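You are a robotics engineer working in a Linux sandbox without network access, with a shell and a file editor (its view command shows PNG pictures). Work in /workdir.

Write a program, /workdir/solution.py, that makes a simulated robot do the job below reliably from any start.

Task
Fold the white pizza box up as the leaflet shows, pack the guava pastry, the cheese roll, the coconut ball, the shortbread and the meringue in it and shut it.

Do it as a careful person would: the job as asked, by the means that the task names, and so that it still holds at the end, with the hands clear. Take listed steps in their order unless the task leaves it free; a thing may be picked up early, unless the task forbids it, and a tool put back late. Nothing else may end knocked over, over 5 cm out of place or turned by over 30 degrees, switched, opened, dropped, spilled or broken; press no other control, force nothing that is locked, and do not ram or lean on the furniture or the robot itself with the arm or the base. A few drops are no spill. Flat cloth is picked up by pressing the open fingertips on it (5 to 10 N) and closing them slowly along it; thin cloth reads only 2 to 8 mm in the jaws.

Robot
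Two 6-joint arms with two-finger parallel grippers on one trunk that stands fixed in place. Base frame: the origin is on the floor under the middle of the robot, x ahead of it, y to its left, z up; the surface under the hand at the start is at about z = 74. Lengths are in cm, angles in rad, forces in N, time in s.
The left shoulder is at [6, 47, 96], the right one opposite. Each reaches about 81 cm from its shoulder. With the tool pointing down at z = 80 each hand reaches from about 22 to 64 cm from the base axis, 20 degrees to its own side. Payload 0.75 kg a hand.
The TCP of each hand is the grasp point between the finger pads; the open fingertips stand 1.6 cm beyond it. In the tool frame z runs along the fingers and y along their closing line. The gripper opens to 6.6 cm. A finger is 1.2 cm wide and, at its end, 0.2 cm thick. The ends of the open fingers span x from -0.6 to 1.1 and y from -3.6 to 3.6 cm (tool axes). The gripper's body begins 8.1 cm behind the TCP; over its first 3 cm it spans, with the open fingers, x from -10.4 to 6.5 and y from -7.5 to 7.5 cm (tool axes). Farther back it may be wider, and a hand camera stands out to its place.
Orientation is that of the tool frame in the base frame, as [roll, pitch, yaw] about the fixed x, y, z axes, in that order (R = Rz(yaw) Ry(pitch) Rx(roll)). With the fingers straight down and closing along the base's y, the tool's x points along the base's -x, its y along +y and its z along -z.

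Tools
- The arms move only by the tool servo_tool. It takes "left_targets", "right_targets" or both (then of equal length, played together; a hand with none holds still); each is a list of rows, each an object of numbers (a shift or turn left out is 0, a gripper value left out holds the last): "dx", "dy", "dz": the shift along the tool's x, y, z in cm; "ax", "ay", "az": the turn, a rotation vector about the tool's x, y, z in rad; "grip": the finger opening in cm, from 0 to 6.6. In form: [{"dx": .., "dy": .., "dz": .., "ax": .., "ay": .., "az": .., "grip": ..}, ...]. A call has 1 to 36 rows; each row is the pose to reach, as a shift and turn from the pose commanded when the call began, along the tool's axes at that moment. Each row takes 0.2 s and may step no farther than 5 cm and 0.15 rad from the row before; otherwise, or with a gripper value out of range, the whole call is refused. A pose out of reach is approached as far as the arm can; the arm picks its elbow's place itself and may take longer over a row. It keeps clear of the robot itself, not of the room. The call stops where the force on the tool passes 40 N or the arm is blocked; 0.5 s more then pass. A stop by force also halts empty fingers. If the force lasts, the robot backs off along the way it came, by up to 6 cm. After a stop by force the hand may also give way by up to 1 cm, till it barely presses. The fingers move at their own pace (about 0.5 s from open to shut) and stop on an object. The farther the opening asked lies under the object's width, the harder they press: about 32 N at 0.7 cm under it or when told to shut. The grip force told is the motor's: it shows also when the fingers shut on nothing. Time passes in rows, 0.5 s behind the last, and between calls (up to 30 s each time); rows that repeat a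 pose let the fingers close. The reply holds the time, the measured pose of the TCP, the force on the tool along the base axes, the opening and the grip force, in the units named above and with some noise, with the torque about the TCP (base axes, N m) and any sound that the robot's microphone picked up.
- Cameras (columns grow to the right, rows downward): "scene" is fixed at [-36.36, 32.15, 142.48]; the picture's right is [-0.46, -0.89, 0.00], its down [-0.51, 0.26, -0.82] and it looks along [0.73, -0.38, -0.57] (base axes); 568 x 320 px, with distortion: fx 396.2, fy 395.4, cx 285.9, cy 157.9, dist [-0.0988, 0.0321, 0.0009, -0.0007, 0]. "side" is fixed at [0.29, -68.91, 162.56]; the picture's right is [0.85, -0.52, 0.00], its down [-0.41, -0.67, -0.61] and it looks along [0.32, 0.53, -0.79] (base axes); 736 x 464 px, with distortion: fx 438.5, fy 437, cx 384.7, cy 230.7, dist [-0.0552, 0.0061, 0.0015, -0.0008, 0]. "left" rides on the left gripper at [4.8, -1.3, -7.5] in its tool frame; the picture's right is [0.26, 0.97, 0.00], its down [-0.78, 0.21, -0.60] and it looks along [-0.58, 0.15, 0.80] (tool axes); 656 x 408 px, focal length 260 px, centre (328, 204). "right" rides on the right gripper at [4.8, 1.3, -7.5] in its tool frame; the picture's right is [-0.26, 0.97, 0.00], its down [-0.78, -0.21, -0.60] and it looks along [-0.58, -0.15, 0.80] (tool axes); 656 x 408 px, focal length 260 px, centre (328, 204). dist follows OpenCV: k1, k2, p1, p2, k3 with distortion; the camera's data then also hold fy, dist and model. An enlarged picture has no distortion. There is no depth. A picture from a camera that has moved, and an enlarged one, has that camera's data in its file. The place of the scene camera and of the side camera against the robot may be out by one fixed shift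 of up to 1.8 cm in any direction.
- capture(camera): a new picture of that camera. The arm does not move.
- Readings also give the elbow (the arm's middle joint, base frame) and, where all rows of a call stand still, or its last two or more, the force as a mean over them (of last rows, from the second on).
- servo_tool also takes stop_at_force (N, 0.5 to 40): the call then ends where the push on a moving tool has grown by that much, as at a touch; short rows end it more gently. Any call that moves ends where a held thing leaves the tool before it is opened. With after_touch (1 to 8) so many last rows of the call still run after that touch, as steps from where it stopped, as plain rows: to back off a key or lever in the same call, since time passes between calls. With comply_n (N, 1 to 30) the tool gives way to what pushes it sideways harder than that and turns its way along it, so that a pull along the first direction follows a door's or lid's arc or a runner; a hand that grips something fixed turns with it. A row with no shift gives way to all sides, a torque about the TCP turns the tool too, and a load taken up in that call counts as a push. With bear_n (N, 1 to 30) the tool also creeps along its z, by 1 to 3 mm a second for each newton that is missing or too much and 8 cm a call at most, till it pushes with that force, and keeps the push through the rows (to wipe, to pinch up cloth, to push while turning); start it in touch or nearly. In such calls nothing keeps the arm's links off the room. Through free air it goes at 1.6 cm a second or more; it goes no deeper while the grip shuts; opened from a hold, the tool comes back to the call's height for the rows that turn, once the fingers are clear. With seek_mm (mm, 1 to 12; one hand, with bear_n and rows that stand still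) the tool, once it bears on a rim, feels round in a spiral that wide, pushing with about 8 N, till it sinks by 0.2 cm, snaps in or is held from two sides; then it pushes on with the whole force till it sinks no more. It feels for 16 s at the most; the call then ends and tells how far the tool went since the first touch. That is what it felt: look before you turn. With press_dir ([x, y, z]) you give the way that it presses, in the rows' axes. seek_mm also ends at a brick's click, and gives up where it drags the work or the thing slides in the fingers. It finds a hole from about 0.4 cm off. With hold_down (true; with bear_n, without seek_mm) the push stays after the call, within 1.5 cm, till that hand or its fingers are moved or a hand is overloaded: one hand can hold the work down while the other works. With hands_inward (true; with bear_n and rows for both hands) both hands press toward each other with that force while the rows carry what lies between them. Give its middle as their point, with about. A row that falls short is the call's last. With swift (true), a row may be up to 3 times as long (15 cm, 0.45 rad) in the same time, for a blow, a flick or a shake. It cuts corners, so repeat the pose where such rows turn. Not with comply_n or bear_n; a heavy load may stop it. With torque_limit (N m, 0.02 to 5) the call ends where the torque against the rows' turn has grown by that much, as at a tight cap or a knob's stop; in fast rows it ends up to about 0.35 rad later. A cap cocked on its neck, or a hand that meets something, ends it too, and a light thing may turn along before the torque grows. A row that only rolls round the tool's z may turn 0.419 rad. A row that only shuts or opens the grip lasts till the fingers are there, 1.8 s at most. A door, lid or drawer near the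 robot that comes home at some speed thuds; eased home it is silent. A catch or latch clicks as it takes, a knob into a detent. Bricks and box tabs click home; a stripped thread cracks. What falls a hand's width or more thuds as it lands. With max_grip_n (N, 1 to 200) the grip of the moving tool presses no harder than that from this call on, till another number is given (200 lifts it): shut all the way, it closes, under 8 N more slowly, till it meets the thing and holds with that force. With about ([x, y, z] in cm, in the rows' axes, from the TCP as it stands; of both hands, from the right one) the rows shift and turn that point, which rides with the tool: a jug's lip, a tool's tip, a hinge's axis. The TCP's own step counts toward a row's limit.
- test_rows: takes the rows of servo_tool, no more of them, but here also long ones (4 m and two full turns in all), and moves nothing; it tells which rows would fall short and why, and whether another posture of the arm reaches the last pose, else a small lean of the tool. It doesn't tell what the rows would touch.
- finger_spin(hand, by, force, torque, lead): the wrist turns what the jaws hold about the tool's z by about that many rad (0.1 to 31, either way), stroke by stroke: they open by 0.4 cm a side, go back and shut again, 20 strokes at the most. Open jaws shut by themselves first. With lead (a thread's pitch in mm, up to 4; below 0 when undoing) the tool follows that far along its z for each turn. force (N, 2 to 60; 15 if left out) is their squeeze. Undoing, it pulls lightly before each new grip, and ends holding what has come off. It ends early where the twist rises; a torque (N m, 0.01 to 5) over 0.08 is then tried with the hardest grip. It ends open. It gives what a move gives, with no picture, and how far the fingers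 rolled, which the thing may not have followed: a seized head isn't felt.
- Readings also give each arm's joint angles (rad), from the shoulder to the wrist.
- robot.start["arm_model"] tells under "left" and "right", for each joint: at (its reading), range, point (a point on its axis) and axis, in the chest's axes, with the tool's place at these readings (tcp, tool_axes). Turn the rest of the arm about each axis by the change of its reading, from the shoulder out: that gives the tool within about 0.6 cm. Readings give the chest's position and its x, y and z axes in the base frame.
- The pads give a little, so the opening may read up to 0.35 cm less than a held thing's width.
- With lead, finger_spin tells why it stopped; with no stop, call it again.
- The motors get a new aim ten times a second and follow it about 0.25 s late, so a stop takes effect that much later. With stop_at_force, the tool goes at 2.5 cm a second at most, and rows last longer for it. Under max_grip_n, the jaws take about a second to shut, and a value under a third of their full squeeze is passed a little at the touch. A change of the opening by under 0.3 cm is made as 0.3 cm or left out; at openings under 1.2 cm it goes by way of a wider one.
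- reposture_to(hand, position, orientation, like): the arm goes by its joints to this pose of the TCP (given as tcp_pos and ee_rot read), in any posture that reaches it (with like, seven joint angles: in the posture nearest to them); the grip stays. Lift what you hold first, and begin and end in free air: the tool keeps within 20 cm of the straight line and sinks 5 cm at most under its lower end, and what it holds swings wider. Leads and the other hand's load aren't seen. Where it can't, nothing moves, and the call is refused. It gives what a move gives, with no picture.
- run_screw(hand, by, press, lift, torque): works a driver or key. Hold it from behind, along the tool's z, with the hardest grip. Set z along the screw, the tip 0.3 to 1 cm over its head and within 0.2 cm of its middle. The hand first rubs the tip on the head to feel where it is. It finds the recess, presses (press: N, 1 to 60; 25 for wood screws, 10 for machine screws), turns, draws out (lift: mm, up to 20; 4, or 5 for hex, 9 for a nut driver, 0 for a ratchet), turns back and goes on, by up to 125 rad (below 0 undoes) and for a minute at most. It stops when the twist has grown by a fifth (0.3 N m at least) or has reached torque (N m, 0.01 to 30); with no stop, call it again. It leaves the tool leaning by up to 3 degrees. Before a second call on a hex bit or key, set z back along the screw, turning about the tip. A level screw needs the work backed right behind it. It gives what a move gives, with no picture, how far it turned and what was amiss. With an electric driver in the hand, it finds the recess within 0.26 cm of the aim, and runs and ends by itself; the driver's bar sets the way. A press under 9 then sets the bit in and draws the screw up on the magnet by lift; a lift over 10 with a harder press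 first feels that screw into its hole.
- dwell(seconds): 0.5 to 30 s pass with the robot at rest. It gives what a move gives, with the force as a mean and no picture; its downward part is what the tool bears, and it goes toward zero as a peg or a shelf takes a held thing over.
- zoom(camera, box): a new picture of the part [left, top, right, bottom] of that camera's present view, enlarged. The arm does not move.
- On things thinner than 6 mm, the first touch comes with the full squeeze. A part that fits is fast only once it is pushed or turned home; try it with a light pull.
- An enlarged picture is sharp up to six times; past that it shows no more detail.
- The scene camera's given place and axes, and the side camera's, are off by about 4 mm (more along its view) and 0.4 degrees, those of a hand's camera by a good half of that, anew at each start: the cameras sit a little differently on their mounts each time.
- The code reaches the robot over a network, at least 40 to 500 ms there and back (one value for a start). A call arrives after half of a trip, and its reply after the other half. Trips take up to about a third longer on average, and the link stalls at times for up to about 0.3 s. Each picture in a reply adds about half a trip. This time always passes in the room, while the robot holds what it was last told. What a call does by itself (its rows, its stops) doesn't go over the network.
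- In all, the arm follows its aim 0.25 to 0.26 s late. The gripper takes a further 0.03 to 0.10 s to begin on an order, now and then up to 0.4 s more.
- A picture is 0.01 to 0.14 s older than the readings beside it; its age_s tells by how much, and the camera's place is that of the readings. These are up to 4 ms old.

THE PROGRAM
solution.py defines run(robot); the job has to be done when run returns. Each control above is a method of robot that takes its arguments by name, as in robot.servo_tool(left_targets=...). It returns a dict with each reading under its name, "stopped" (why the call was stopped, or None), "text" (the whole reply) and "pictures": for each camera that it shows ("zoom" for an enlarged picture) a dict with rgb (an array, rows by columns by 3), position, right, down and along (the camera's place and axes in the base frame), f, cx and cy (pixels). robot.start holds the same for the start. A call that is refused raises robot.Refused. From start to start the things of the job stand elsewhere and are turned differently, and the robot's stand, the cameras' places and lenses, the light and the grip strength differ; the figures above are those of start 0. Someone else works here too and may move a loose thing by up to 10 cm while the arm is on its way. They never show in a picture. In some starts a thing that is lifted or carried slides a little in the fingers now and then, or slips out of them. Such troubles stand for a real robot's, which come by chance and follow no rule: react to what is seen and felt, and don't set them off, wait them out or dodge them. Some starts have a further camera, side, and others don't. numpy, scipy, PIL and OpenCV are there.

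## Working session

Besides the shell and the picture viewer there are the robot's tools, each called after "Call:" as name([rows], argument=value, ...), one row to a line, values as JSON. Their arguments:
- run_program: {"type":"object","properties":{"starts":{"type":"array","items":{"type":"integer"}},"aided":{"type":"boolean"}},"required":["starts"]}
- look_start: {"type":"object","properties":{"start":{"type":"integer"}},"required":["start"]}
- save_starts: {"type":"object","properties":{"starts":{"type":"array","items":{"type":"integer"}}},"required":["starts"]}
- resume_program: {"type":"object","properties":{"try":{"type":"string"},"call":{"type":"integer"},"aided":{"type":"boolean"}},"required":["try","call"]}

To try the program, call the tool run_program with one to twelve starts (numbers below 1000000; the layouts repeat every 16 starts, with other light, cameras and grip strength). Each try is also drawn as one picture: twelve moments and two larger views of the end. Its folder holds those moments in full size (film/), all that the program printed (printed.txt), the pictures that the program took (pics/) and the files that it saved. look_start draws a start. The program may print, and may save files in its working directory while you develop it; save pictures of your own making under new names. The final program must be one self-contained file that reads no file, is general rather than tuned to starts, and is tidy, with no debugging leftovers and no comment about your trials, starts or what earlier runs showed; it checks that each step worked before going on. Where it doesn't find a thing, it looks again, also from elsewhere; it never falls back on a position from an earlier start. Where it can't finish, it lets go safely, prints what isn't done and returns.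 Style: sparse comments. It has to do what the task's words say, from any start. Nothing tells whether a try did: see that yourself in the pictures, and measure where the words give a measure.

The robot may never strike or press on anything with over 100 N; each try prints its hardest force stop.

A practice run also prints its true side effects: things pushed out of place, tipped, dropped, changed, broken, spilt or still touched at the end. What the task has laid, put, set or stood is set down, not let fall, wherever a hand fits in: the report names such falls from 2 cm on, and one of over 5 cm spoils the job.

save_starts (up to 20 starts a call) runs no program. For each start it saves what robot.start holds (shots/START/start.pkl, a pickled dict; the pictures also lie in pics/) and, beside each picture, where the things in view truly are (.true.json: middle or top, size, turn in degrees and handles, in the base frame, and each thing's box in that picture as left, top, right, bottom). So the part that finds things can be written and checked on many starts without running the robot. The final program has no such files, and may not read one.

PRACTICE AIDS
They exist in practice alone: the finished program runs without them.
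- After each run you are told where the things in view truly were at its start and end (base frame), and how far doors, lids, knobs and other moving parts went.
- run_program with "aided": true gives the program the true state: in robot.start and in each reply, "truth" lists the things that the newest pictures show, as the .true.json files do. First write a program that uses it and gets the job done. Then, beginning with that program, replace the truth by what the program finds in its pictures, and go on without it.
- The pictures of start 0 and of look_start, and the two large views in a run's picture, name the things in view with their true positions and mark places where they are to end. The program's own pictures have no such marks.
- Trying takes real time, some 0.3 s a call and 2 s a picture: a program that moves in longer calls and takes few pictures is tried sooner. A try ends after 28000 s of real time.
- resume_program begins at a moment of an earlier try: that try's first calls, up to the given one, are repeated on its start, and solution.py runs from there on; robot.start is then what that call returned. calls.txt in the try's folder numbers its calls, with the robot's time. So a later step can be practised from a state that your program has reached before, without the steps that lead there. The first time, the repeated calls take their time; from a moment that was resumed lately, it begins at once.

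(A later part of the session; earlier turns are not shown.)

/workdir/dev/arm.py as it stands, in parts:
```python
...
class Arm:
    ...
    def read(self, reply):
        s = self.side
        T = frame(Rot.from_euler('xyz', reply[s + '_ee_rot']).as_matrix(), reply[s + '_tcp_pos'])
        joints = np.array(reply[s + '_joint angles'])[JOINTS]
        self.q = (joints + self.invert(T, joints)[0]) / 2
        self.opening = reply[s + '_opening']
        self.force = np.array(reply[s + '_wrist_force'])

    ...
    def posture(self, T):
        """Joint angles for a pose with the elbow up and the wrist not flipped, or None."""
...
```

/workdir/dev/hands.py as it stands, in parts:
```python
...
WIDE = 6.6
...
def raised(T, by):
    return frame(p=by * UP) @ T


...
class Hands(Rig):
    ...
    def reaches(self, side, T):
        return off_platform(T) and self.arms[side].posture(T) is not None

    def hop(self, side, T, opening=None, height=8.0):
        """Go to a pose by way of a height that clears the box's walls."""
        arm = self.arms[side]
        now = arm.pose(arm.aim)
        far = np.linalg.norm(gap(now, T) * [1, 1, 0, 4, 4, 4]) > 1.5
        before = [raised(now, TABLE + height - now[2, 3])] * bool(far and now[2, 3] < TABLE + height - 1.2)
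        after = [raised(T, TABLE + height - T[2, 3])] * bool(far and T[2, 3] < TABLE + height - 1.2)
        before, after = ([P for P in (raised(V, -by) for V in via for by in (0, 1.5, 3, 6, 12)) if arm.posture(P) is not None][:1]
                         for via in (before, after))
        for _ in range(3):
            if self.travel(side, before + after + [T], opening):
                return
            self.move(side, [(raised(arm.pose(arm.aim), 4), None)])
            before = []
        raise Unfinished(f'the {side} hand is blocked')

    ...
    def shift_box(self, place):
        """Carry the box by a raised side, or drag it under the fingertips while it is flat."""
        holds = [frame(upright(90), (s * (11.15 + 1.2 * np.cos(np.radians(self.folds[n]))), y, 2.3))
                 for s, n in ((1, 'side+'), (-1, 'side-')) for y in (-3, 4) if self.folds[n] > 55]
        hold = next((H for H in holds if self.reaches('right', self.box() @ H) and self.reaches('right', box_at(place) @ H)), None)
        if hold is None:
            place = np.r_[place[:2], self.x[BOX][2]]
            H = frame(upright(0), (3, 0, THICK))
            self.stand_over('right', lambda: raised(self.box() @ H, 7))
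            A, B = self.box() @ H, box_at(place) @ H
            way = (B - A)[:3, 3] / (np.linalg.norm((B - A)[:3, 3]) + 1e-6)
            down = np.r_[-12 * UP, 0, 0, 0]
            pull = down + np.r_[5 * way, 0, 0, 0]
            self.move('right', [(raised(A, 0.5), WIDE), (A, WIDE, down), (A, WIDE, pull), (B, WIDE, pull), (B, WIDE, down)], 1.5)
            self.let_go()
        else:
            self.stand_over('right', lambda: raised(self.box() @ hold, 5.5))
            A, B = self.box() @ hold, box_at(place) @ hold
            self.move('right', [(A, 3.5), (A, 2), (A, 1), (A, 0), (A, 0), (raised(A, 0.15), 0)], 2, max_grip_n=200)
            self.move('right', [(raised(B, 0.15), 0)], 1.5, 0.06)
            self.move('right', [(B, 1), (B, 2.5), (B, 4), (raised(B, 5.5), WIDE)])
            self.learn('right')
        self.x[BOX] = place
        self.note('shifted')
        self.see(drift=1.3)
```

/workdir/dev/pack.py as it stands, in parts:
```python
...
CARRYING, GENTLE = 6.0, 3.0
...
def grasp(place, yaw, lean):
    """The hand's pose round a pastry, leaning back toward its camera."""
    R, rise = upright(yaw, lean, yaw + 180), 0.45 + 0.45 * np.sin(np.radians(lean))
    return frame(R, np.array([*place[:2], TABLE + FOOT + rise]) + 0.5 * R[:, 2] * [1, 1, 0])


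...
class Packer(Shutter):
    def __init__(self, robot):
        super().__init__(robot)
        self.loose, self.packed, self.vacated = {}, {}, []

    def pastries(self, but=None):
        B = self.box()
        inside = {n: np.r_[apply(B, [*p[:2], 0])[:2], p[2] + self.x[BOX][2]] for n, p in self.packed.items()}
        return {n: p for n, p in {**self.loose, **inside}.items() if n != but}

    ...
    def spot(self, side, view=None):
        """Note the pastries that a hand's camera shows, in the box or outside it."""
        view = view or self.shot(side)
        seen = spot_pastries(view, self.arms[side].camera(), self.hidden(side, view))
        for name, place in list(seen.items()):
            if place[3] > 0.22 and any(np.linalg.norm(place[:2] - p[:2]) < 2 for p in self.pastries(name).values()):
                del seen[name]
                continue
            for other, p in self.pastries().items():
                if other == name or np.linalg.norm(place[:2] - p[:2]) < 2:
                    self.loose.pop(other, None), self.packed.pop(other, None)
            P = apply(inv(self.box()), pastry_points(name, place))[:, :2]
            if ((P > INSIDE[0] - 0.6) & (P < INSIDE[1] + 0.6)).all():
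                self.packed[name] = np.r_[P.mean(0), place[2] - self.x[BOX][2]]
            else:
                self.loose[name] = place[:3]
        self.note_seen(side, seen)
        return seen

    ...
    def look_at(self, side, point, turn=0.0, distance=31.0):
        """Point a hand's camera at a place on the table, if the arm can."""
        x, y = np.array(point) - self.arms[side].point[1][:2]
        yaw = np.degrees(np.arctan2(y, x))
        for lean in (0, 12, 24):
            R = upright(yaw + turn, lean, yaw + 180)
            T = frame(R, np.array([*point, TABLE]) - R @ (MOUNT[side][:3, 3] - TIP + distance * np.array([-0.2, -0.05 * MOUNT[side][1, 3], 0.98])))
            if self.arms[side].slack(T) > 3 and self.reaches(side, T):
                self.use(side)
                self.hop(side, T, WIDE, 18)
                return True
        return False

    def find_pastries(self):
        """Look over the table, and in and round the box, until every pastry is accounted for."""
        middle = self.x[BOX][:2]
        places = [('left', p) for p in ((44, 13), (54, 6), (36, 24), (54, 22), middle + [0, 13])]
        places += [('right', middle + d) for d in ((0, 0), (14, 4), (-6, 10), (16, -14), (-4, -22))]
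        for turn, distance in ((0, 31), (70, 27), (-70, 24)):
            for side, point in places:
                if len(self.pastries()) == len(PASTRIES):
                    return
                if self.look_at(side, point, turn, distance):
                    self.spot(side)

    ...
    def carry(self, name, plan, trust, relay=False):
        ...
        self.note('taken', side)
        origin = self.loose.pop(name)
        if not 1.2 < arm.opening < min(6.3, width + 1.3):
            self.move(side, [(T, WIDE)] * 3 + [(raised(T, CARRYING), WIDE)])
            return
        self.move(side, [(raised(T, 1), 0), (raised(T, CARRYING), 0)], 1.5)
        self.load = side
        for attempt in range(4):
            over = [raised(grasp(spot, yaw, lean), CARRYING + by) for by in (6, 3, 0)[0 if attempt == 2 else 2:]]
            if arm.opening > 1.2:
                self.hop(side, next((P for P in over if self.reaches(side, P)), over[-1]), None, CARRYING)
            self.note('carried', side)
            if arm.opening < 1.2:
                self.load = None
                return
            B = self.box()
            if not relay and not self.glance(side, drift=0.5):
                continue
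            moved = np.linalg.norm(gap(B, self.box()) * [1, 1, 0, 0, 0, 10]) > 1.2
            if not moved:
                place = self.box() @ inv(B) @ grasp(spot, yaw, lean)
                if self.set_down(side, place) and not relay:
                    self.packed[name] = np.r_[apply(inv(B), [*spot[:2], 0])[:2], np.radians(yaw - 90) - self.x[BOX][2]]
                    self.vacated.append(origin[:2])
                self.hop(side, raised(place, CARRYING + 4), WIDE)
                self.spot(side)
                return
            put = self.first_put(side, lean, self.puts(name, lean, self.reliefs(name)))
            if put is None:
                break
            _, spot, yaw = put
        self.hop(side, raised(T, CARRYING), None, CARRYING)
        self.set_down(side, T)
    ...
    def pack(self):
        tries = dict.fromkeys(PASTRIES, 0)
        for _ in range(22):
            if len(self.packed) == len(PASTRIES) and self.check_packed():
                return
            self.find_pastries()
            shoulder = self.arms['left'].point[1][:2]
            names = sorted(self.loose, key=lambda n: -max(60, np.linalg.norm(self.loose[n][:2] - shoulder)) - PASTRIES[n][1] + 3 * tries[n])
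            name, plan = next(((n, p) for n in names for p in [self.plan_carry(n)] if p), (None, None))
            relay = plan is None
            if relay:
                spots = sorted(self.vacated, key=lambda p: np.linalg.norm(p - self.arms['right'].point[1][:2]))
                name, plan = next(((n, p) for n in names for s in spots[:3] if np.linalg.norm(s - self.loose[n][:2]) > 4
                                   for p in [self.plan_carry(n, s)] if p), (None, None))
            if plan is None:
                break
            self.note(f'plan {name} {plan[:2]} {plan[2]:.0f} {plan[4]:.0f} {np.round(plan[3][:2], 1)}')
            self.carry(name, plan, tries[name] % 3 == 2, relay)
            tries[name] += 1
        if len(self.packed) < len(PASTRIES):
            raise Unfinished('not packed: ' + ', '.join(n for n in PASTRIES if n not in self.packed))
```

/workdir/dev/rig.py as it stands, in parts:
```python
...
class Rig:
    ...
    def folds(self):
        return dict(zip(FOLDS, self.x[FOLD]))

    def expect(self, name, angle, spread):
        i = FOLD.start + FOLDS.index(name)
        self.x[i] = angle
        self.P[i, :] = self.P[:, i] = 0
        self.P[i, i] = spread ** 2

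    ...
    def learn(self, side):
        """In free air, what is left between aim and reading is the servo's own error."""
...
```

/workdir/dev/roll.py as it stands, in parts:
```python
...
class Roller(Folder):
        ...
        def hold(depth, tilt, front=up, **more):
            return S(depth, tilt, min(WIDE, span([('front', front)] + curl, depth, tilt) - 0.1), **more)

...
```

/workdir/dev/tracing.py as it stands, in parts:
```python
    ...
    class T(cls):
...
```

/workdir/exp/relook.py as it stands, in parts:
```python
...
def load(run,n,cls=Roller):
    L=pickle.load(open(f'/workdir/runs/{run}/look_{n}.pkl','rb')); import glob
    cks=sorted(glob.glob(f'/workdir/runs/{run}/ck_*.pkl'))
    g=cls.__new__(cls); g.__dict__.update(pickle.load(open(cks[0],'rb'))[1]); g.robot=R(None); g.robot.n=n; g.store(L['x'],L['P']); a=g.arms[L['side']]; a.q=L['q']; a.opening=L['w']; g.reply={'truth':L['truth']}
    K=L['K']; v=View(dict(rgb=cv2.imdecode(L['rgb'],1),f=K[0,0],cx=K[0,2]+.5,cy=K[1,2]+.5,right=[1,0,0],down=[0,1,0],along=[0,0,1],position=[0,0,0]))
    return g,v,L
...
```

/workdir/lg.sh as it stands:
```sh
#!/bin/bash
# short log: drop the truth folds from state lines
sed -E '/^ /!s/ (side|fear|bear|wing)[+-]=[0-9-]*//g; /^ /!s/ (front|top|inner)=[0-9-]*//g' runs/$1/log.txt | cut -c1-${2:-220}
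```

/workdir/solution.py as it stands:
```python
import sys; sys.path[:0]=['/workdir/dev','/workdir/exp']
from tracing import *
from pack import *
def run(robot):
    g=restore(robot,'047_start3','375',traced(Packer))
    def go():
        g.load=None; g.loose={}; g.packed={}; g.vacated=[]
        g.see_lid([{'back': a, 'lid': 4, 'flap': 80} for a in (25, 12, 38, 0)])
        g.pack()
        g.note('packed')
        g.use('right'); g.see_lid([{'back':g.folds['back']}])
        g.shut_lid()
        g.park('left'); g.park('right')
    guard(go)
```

```bash
cd /workdir; grep -B3 -A14 -m1 "ok l" runs/037_start3/log.txt | cut -c1-150; python3 - <<'E'
import sys,pickle; sys.path[:0]=['/workdir/dev']
from tracing import *
for f in('037_start3/ck_251','047_start3/ck_375','049_start3/ck_452'):
    d=pickle.load(open(f'runs/{f}.pkl','rb'))[1]; x=d['x']; s=np.sqrt(np.diag(d['P']))
    print(f); print(np.degrees(x[:6]),x[6:9],x[12:15],s[12:15]); print(np.degrees(x[15:21]),x[21:24],x[27:30],s[27:30],np.degrees(s[15:21]))
E
```

```text
shifted   #222 t536 r (8.3 -3.1 7.7) (14.8 -3.1 7.7) e(0.1 -0.1 -0.1) F(1 -0 -4) w6.59/0 box(34.8 -20.2 2.0 0.1 0.0) side+=83 bear+=65 fear+=84 front=
   NO r #223 n101 s0.23 u0 at(35.1 -21.1 0.3) off(0.3 -0.9 -1.7) inner=19!1 side+=67!83 bear+=66 side-=70 fear-=74 bear-=63
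   ok r #223 n91 s0.73 u0 at(33.8 -21.1 0.0) off(-1.0 -0.9 -2.0) inner=19!1 side+=67!83 bear+=66 side-=70 fear-=74 bear-=63
   ok l #227 n428 s0.95 u10 at(33.8 -21.1 0.2) off(-1.0 -0.9 -1.8) front=59 inner=10!1 side+=81 bear+=65 side-=63 fear-=75!85 bear-=64
learn     #227 t549 l (0.9 16.3 21.1) (-5.7 16.8 20.5) e(-0.1 0.1 -0.2) F(-8 13 -4) w6.59/0 box(34.8 -20.2 2.0 0.1 0.0) top=59 front=60 fear-=85 fear+
   ok l #229 n168 s0.84 u2 at(33.7 -21.0 0.4) off(-1.1 -0.8 -1.6) inner=10!1 bear+=65 fear-=75!85 bear-=63
learn     #229 t555 l (-2.8 16.1 14.8) (-5.1 10.0 15.8) e(0.1 0.1 -0.6) F(6 -13 0) w6.59/0 box(34.8 -20.2 2.0 0.1 0.0) top=59 fear-=85 front=60 fear+=
   ok l #231 n228 s0.91 u3 at(33.6 -20.9 0.5) off(-1.2 -0.7 -1.5) inner=9!1 bear+=65 fear-=77!85
learn     #231 t561 l (-6.5 9.3 12.6) (-1.2 6.7 15.6) e(0.2 0.1 0.1) F(1 -0 1) w6.59/0 box(34.8 -20.2 2.0 0.1 0.0) top=59 fear-=85 front=60 side-=64 f
   ok l #233 n389 s0.88 u2 at(33.6 -20.9 0.5) off(-1.2 -0.7 -1.5) top=54!59 inner=10!1 bear+=65 fear-=78!85
learn     #233 t568 l (-1.7 13.1 13.1) (-8.2 12.8 11.9) e(0.1 -0.1 0.5) F(0 -2 2) w6.59/0 box(34.8 -20.2 2.0 0.1 0.0) top=59 fear-=85 front=60 fear+=8
   ok l #235 n336 s1.00 u2 at(33.6 -20.9 0.5) off(-1.2 -0.7 -1.5) top=53!59 inner=10!1 fear-=78!85
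learn     #235 t574 l (-3.3 9.5 13.6) (-6.4 14.6 10.9) e(0.1 0.1 0.2) F(1 -2 3) w6.59/0 box(34.8 -20.2 2.0 0.1 0.0) top=59 fear-=85 front=60 fear+=84 
   ok l #237 n286 s0.90 u2 at(33.6 -20.9 0.5) off(-1.2 -0.7 -1.5) top=54!59 inner=10!1 fear-=78!85
learn     #237 t577 l (-1.9 9.1 13.1) (-8.2 8.7 11.2) e(-0.0 -0.1 0.1) F(1 -1 2) w6.59/0 box(34.8 -20.2 2.0 0.1 0.0) fear-=85 top=59 front=60 side-=64
   ok r #240 n219 s0.89 u4 at(34.7 -21.0 0.8) off(-0.1 -0.8 -1.2) top=52!59 inner=10!1 fear+=85 fear-=78!85
raised    #242 t593 r (4.1 10.2 0.7) (4.1 6.9 0.2) e(0.1 -0.2 -0.1) F(2 5 20) w3.27/0 box(34.8 -20.3 2.0 0.0 0.0) fear+=94 front=88 top=59 side+=82 fe
tilted    #243 t597 r (4.0 10.4 4.0) (4.1 6.9 0.3) e(0.1 -0.2 -0.2) F(1 2 20) w5.13/0 box(34.9 -20.4 2.0 0.0 0.0) fear+=99 front=91 top=59 side+=83 fe
037_start3/ck_251
[ 0.31  0.3  -0.16 -3.87  1.39 -1.59] [-0.16 -0.12 -0.37] [ 0.    0.   -0.01] [0.01 0.01 0.09]
[ 1.88  0.03 -0.09 -3.37 -1.06 -1.38] [ 0.27  0.18 -0.26] [-0.4  -0.75 -0.18] [0.73 0.22 0.21] [0.47 0.34 0.37 0.1  0.27 0.25]
047_start3/ck_375
[ 0.32  0.33 -0.03 -3.84  1.19 -1.63] [-0.17 -0.1  -0.36] [0.   0.   0.07] [0.01 0.01 0.07]
[ 1.87  0.03 -0.09 -3.37 -1.07 -1.39] [ 0.27  0.18 -0.26] [-0.42 -0.74 -0.18] [0.72 0.22 0.21] [0.46 0.34 0.37 0.1  0.27 0.25]
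049_start3/ck_452
[ 0.27  0.33 -0.04 -3.84  1.19 -1.64] [-0.16 -0.1  -0.36] [0.   0.   0.07] [0.01 0.01 0.07]
[ 1.84  0.24 -0.19 -3.34 -1.22 -1.48] [ 0.26  0.18 -0.26] [-0.4  -0.7  -0.07] [0.72 0.21 0.18] [0.46 0.26 0.34 0.09 0.24 0.23]
```

```bash
cd /workdir; cat > mont.py <<'E'
import cv2,glob,sys,numpy as np
run,a,b=sys.argv[1],int(sys.argv[2]),int(sys.argv[3]); k=float(sys.argv[4]) if len(sys.argv)>4 else .55
fs=sorted(glob.glob(f'/workdir/runs/{run}/pics/*.png'),key=lambda f:int(f.split('/')[-1].split('_')[0]))[a:b or None]
ims=[cv2.resize(cv2.imread(f),(int(656*k),int(408*k)),interpolation=cv2.INTER_AREA) for f in fs]
for im,f in zip(ims,fs): cv2.putText(im,f.split('/')[-1],(3,14),0,.5,(0,0,255),1)
c=int(1460/(656*k))
while len(ims)%c: ims.append(ims[0]*0)
cv2.imwrite('/workdir/v.png',np.vstack([np.hstack(ims[i:i+c]) for i in range(0,len(ims),c)])); print(len(fs))
E
python3 mont.py 049_start3 -16 -3
```

```text
13
```

View /workdir/v.png

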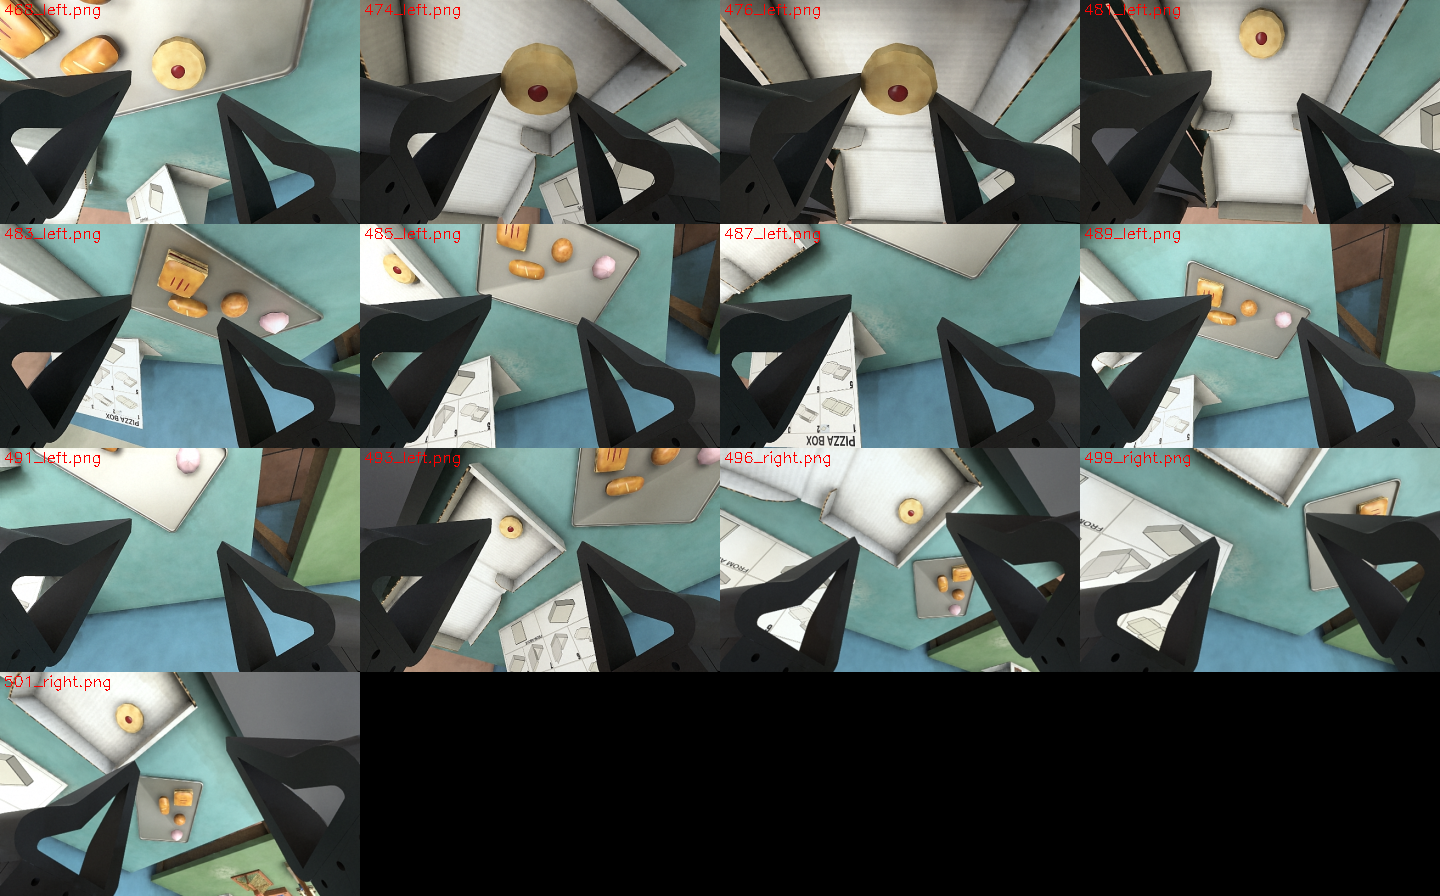

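```bash
cd /workdir; cat > ed.py <<'E'
def sub(f,a,b,n=1):
    s=open('/workdir/dev/'+f).read(); assert s.count(a)>=1,(f,a); assert n is None or s.count(a)==n,(f,a,s.count(a)); open('/workdir/dev/'+f,'w').write(s.replace(a,b))
E
python3 - <<'E'
from ed import sub
sub('pack.py',"np.array([-0.2, -0.05 * MOUNT[side][1, 3], 0.98])","np.array([-0.29, -0.04 * MOUNT[side][1, 3], 0.96])")
sub('pack.py',"""            if place[3] > 0.22 and any(np.linalg.norm(place[:2] - p[:2]) < 2 for p in self.pastries(name).values()):
                del seen[name]
                continue
""","""            known = [n for n, p in self.pastries().items() if np.linalg.norm(place[:2] - p[:2]) < 2]
            if place[3] > 0.22 and known:
                if name not in known:
                    del seen[name]
                continue
""")
sub('pack.py',"""                self.loose[name] = place[:3]
""","""                self.loose[name] = place[:3]
            self.last[name] = place[:2]
""")
sub('pack.py',"self.loose, self.packed, self.vacated = {}, {}, []","self.loose, self.packed, self.last, self.vacated = {}, {}, {}, []")
sub('pack.py',"""        places = [('left', p) for p in ((44, 13), (54, 6), (36, 24), (54, 22), middle + [0, 13])]
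        places += [('right', middle + d) for d in ((0, 0), (14, 4), (-6, 10), (16, -14), (-4, -22))]
""","""        places = [('left', p) for n, p in self.last.items() if n not in self.pastries()]
        places += [('left', p) for p in ((40, 20), (47, 11), (32, 20), (56, 18), middle + [0, 13])]
        places += [('right', middle + d) for d in ((0, 0), (-2, 12), (14, 4), (16, -14), (-4, -22))]
""")
sub('pack.py',"""            over = [raised(grasp(spot, yaw, lean), CARRYING + by) for by in (6, 3, 0)[0 if attempt == 2 else 2:]]
            if arm.opening > 1.2:
                self.hop(side, next((P for P in over if self.reaches(side, P)), over[-1]), None, CARRYING)
""","""            if arm.opening > 1.2:
                self.hop(side, self.above(side, raised(grasp(spot, yaw, lean), CARRYING), 6 * (attempt == 2)), None, CARRYING)
""")
sub('pack.py',"self.hop(side, raised(place, CARRYING + 4), WIDE)","self.hop(side, self.above(side, raised(place, CARRYING), 4), WIDE)")
sub('pack.py',"tries[name] % 3 == 2","tries[name] % 2 == 1")
sub('hands.py',"""        before = [raised(now, TABLE + height - now[2, 3])] * bool(far and now[2, 3] < TABLE + height - 1.2)
        after = [raised(T, TABLE + height - T[2, 3])] * bool(far and T[2, 3] < TABLE + height - 1.2)
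        before, after = ([P for P in (raised(V, -by) for V in via for by in (0, 1.5, 3, 6, 12)) if arm.posture(P) is not None][:1]
                         for via in (before, after))
""","""        before, after = ([self.above(side, P, TABLE + height - P[2, 3])] if far and P[2, 3] < TABLE + height - 1.2 else [] for P in (now, T))
""")
sub('hands.py',"""    def hop(self""","""    def above(self, side, T, by):
        \"\"\"A pose raised by this much, or as far as the arm reaches.\"\"\"
        return next((P for P in (raised(T, k) for k in np.arange(by, 0, -1.5)) if self.arms[side].posture(P) is not None), T)

    def hop(self""")
sub('hands.py',"""            self.learn('right')
        self.x[BOX] = place
""","""            self.learn('right')
            side = 'side+' if hold[0, 3] > 0 else 'side-'
            if side not in self.fixed:
                self.expect(side, max(self.folds[side], 80), 6)
        self.x[BOX] = place
""")
E
sed -i 's/g.load=None; g.loose={};/g.load=None; g.last={}; g.x[27]+=1.2; g.store(g.x,g.P); g.loose={};/' solution.py
```

```text
(no output)
```

Call:
resume_program(try="047_start3", call=375, aided=true)

```text
start 3: the program ran to its end; ended at 1253 s after 118 calls; force stops 0; side effects: none; picture: runs/050_start3/film.png
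truly, at the start (base frame, cm): white pizza box middle [34.3, -25.3, 74.1], turned -166.0 degrees; guava pastry middle [36.3, 13.4, 75.4], turned -40.0 degrees; white pizza box inside top [34.3, -25.4, 74.3], turned -166.0 degrees; cheese roll middle [42.9, 8.1, 75.5], turned -40.0 degrees; coconut ball middle [42.4, 19.6, 75.8], turned -45.0 degrees; shortbread middle [50.5, 15.9, 75.3], turned -45.0 degrees; meringue middle [48.5, 25.8, 75.9], turned -43.0 degrees; white pizza box front wall middle [31.4, -13.5, 74.1], turned to -0.0 degrees (shut 90.0, open 0.0); white pizza box left front ear middle [44.5, -10.1, 74.1], turned to -0.0 degrees (shut 90.0, open 0.0); white pizza box wall top middle [30.7, -10.9, 74.1], turned to -0.0 degrees (shut 90.0, open 0.0); white pizza box left side middle [47.4, -22.0, 74.1], turned to 0.0 degrees (shut 90.0, open 0.0); white pizza box inner wall middle [30.1, -8.3, 74.1], turned to 0.0 degrees (shut 90.0, open 0.0); baking sheet middle [45.4, 16.7, 74.4], turned -44.0 degrees; white pizza box back wall middle [37.1, -37.0, 74.1], turned to -0.0 degrees (shut 90.0, open 0.0); white pizza box right front ear middle [18.2, -16.6, 74.1], turned to -0.0 degrees (shut 90.0, open 0.0); white pizza box left back ear middle [50.3, -33.7, 74.1], turned to 0.0 degrees (shut 90.0, open 0.0)
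truly, at the end (base frame, cm): white pizza box middle [32.3, -13.1, 74.1], turned -180.0 degrees; guava pastry middle [32.4, -16.8, 75.3], turned 16.0 degrees; white pizza box inside top [32.3, -13.3, 74.3], turned -180.0 degrees; cheese roll middle [38.4, -9.8, 75.4], turned 31.0 degrees; coconut ball middle [26.0, -14.9, 75.7], turned -40.0 degrees; shortbread middle [32.5, -9.3, 75.2], turned -45.0 degrees; meringue middle [27.0, -9.2, 75.8], turned -44.0 degrees; baking sheet middle [45.4, 16.7, 74.4], turned -44.0 degrees; white pizza box back wall middle [32.4, -22.7, 76.6], turned to 90.4 degrees (shut 90.0, open 0.0); white pizza box right back ear middle [23.9, -22.5, 76.6], turned to 89.8 degrees (shut 90.0, open 0.0); white pizza box left back ear middle [40.9, -22.4, 76.6], turned to 89.8 degrees (shut 90.0, open 0.0); white pizza box wall top middle [32.3, -3.8, 79.0], turned to 83.4 degrees (shut 90.0, open 0.0); white pizza box front wall middle [32.3, -3.4, 76.6], turned to 89.4 degrees (shut 90.0, open 0.0); white pizza box lid flap middle [32.3, -4.5, 77.0], turned to 90.6 degrees (shut 90.0, open 0.0); white pizza box lid middle [32.3, -13.6, 78.9], turned to 89.7 degrees (shut 90.0, open 0.0); white pizza box right lid wing middle [21.6, -13.3, 77.1], turned to 87.7 degrees (shut 90.0, open 0.0)
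truly, parts that move: white pizza box front wall turns from 90 (shut) to 0 (open) degrees: -0 at the start, -0 to 90.6 on the way, 89.4 at the end; white pizza box left front ear turns from 90 (shut) to 0 (open) degrees: -0 at the start, -0 to -0 on the way, -0 at the end; white pizza box wall top turns from 90 (shut) to 0 (open) degrees: -0 at the start, -0 to 83.4 on the way, 83.4 at the end; white pizza box left side turns from 90 (shut) to 0 (open) degrees: 0 at the start, 0 to 89.6 on the way, 89.2 at the end; white pizza box inner wall turns from 90 (shut) to 0 (open) degrees: 0 at the start, 0 to 96.4 on the way, 95.7 at the end; white pizza box back wall turns from 90 (shut) to 0 (open) degrees: -0 at the start, -0 to 90.5 on the way, 90.4 at the end; white pizza box right front ear turns from 90 (shut) to 0 (open) degrees: -0 at the start, -0 to 89.8 on the way, 89.8 at the end; white pizza box left back ear turns from 90 (shut) to 0 (open) degrees: 0 at the start, 0 to 89.8 on the way, 89.8 at the end
```

```bash
cd /workdir; ./lg.sh 050_start3 170 | sed -E 's/ (back|flap)=(26|83)//g; s/box\(32.3 -12.9 0.0 0.0 0.0\)//; s/ e\([-0-9. ]*\)( \||$)/ |/g' | head -130
```

```text
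begin 13:11:13
   ok r #378 n331 s0.96 u5 at(32.6 -13.7 -0.8) off(0.3 -0.8 -0.8) back=23!26 lid=8!2 flap=82 wing-=81
   spot l #381 sho (51.1 14.8 0) m0.09 | coc (43.0 18.7 0) m0.03 |
   spot l #383 sho (51.2 14.9 0) m0.03 | coc (43.1 18.8 0) m0.02 | che (43.4 7.2 141) m0.08 | mer (49.2 24.9 0) m0.08 |
   spot l #385 sho (51.1 15.0 0) m0.07 | che (43.2 7.5 138) m0.09 | coc (43.1 18.8 0) m0.03 | gua (37.1 12.6 48) m0.09 |
plan cheese roll ('left', 0) 408 74 [27.1 -9.4] #385 t998 r (-2.4 -31.2 27.9) (-2.4 -37.7 27.8) e(-0.3 -0.1 -0.1) F(3 0 2) w6.56/0  bac
   spot l #387 sho (51.2 14.9 0) m0.04 | gua (36.8 12.8 48) m0.12 | che (43.4 7.3 138) m0.08 | mer (49.3 24.9 0) m0.12 |
   spot l #389 sho (51.3 15.0 0) m0.04 | che (43.1 11.7 141) m0.09 |
plan shortbread ('left', 10) 270 269 [ 32.7 -10.2] #389 t1006 r (-2.5 -31.2 27.9) (-2.4 -37.8 27.8) e(-0.3 -0.1 -0.1) F(3 1 1) w6.56/0 
   spot l #391 sho (51.2 14.8 0) m0.04 |
   spot l #393 sho (51.2 14.7 0) m0.04 |
taken     #396 t1024 l (21.0 28.3 1.2) (15.9 28.2 1.1) e(0.2 -0.3 0.2) F(-5 4 2) w5.08/3 
carried   #398 t1029 l (2.7 3.3 7.5) (-2.4 3.2 7.3) e(0.1 -0.1 0.5) F(-8 15 -1) w5.08/3 
   ok l #399 n193 s0.67 u1 at(32.6 -13.7 -0.9) off(0.3 -0.8 -0.9) back=23!26
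down      #401 t1033 l (2.6 3.2 1.1) (-2.5 3.2 1.1) e(0.1 -0.2 0.2) F(1 -3 3) w5.08/3 
   spot l #404 sho* (32.8 -9.9 0) m0.03 |
plan guava pastry ('left', 31) 328 284 [ 32.6 -17.9] #404 t1037 r (-2.5 -31.2 27.9) (-2.4 -37.8 27.8) e(-0.4 -0.1 -0.1) F(1 -0 -1) w6.56/0  fla
   spot l #406 coc (43.2 18.8 0) m0.04 |
   spot l #408 che (43.0 11.8 144) m0.08 | coc (43.1 18.8 0) m0.03 | gua (37.0 12.6 48) m0.07 | mer (49.2 24.9 0) m0.12 |
plan meringue ('left', 10) 360 -1 [ 27.1 -10.1] #408 t1048 r (-2.5 -31.2 27.9) (-2.4 -37.8 27.8) e(-0.4 -0.1 -0.1) F(0 -0 -1) w6.56/0  
   spot l #410 mer (49.2 24.8 0) m0.11 |
   spot l #412 mer (49.2 24.8 0) m0.12 |
taken     #415 t1064 l (16.0 40.6 0.8) (16.0 36.6 0.8) e(-0.1 -0.2 -0.1) F(-5 2 2) w3.97/4 
carried   #417 t1069 l (-4.8 5.7 7.2) (-4.7 1.8 7.2) e(0.8 0.2 0.3) F(-6 15 0) w3.97/3 
   ok l #418 n93 s0.95 u0 at(32.5 -13.5 -0.9) off(0.2 -0.6 -0.9) back=23!26
down      #420 t1073 l (-5.4 5.7 0.8) (-5.4 1.7 0.8) e(0.2 0.2 -0.1) F(-1 3 4) w3.97/4 
   spot l #423 sho* (32.8 -9.9 0) m0.04 | mer* (27.2 -9.7 0) m0.06 |
plan coconut ball ('left', 31) 280 284 [ 32.4 -17.7] #423 t1077 r (-2.4 -31.4 28.0) (-2.3 -38.0 27.9) e(-0.4 -0.1 -0.1) F(1 -0 -0) w6.56/0  fla
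   spot l #425 
   spot l #427 coc (43.0 18.7 0) m0.03 | gua (36.9 12.4 48) m0.07 |
plan cheese roll ('left', 18) 584 299 [ 38.8 -10.8] #427 t1091 r (-2.4 -31.4 28.0) (-2.3 -38.0 27.9) e(-0.4 -0.1 -0.1) F(-0 -0 0) w6.56/0  flap
   spot l #429 che (43.1 11.7 141) m0.08 |
   spot l #431 che (43.1 11.7 141) m0.10 |
taken     #434 t1110 l (10.6 24.3 0.8) (9.1 26.0 0.8) e(-0.3 -0.1 -0.2) F(2 -1 1) w2.35/4 
carried   #436 t1116 l (7.6 3.3 7.3) (5.5 2.1 7.3) e(0.2 -0.0 0.3) F(-7 13 0) w2.35/4 
   ok l #437 n45 s1.00 u0 at(32.5 -13.4 -1.0) off(0.2 -0.5 -1.0) back=23!26
down      #439 t1119 l (7.4 3.2 1.0) (5.3 2.0 1.0) e(-0.0 -0.0 0.0) F(2 -4 2) w2.35/4 
   spot l #442 
plan guava pastry ('left', 31) 228 284 [ 32.5 -17.6] #442 t1123 r (-2.4 -31.5 28.0) (-2.3 -38.0 27.9) e(-0.4 -0.1 -0.1) F(1 1 -1) w6.56/0  flap
   spot l #444 gua (36.8 12.3 48) m0.17 |
   spot l #446 gua (36.8 12.4 48) m0.18 |
taken     #449 t1140 l (5.1 24.2 1.1) (2.0 27.0 1.1) e(-0.1 -0.1 -0.0) F(2 -1 3) w4.21/3 
carried   #451 t1146 l (2.3 -3.8 7.0) (-1.8 -4.9 7.0) e(0.2 0.1 -0.1) F(-8 15 0) w4.21/2 
   ok l #452 n179 s0.88 u4 at(32.4 -13.5 -0.7) off(0.1 -0.6 -0.7) lid=4 flap=85 wing+=80
down      #454 t1149 l (2.4 -3.9 1.1) (-1.7 -5.0 1.1) e(0.3 0.0 0.0) F(-5 12 4) w4.21/2 
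   spot l #457 
plan coconut ball ('left', 25) 250 254 [ 26.1 -15.5] #457 t1153 r (-2.4 -31.4 28.0) (-2.4 -38.0 27.9) e(-0.4 -0.1 -0.1) F(0 0 0) w6.56/0  back=
   spot l #459 coc (43.1 18.6 0) m0.03 |
   spot l #461 coc (43.0 18.7 0) m0.03 |
taken     #464 t1170 l (11.8 31.3 1.1) (8.3 32.5 1.1) e(-0.1 -0.2 0.1) F(-5 2 2) w3.73/2 
carried   #466 t1176 l (-4.5 -2.8 7.1) (-8.1 -1.8 7.0) e(0.1 -0.0 0.0) F(-6 14 1) w3.73/2 
   ok l #467 n155 s0.75 u1 at(32.4 -13.5 -0.4) off(0.1 -0.6 -0.4) bear+=83
down      #469 t1179 l (-4.5 -2.8 1.1) (-8.1 -1.8 1.0) e(0.0 0.0 0.0) F(-2 4 2) w3.73/2 
   spot l #472 gua* (32.6 -17.3 18) m0.09 |
   ok r #475 n318 s0.81 u1 at(32.6 -13.7 -0.3) off(0.3 -0.8 -0.3) 
   spot r #475 sho* (32.9 -9.9 0) m0.04 | che* (38.7 -10.5 30) m0.11 | gua* (32.6 -17.4 15) m0.05 | coc* (26.2 -15.4 0) m0.06 e(0.0 0.2
packed    #475 t1191 r (-5.3 -0.7 18.7) (-0.2 -4.8 18.8) e(0.0 0.1 -0.0) F(-3 -5 -0) w6.56/0 
   ok r #477 n327 s0.96 u1 at(32.6 -13.6 -0.8) off(0.3 -0.7 -0.8) back=25
anchor (-90, 30, 90) #479 t1201 l (-0.6 9.3 5.2) (-0.6 9.3 5.2) e(-0.1 0.2 -0.2) F(-2 4 20) w0.00/9 
behind    #480 t1206 r (0.1 -35.4 4.9) (0.1 -35.4 4.9) e(0.1 0.3 -0.1) F(-3 2 3) w0.00/23 
over      #481 t1214 r (0.3 -3.2 17.3) (0.3 -3.2 17.3) e(0.3 -0.4 0.2) F(-5 -4 1) w0.00/23 box(32.3 -13.0 0.0 0.0 0.0) lid=28
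wings     #482 t1218 r (0.3 2.6 11.5) (0.3 2.6 11.5) e(0.3 -0.1 0.4) F(-4 -4 2) w0.00/23 box(32.3 -13.0 0.0 0.0 0.0) lid=62
tucked    #483 t1221 l (-0.3 8.6 9.2) (-0.3 8.6 9.2) e(0.2 0.6 -0.4) F(-5 9 0) w0.00/10 box(32.3 -13.0 0.0 0.0 0.0) flap=94 lid=62 back=90
lowered   #484 t1226 r (0.5 3.9 7.4) (0.5 3.9 7.4) e(0.5 -0.1 0.5) F(-4 -5 3) w0.00/23 box(32.4 -13.0 0.0 0.0 0.0) flap=104 lid=80
pressed   #486 t1230 r (0.1 3.6 5.2) (0.1 3.6 5.2) e(0.1 -0.5 -0.5) F(2 1 2) w0.00/23 box(32.3 -13.1 0.0 0.0 0.0) lid=90 flap=91
shut      #488 t1234 r (0.1 -1.2 25.4) (0.1 -7.0 22.1) e(0.1 -0.2 0.0) F(1 1 -4) w6.59/0 box(32.3 -13.1 0.0 0.0 0.0) flap=91 lid=90
   NO r #491 n260 s0.67 u2 at(32.5 -13.8 -0.7) off(0.2 -0.7 -0.7) back=88 lid=92 flap=44!91 wing+=87 bear-=80!90 wing-=88
   NO r #491 n234 s0.68 u1 at(32.5 -13.9 -0.7) off(0.2 -0.8 -0.7) back=89 lid=90 flap=45!91 wing+=87 bear-=80!90 wing-=87
   ok r #491 n202 s0.90 u0 at(32.4 -13.8 -0.7) off(0.1 -0.7 -0.7) back=88 lid=91 flap=90 wing+=87 bear-=80!90 wing-=87
seen      #491 t1240 r (-5.4 3.3 27.3) (-5.5 -3.3 27.2) e(0.4 -0.2 0.3) F(-3 -5 -2) w6.59/0 box(32.3 -13.1 0.0 0.0 0.0) lid=90 flap=91 back=90
end 13:20:03 529 cpu 40
```

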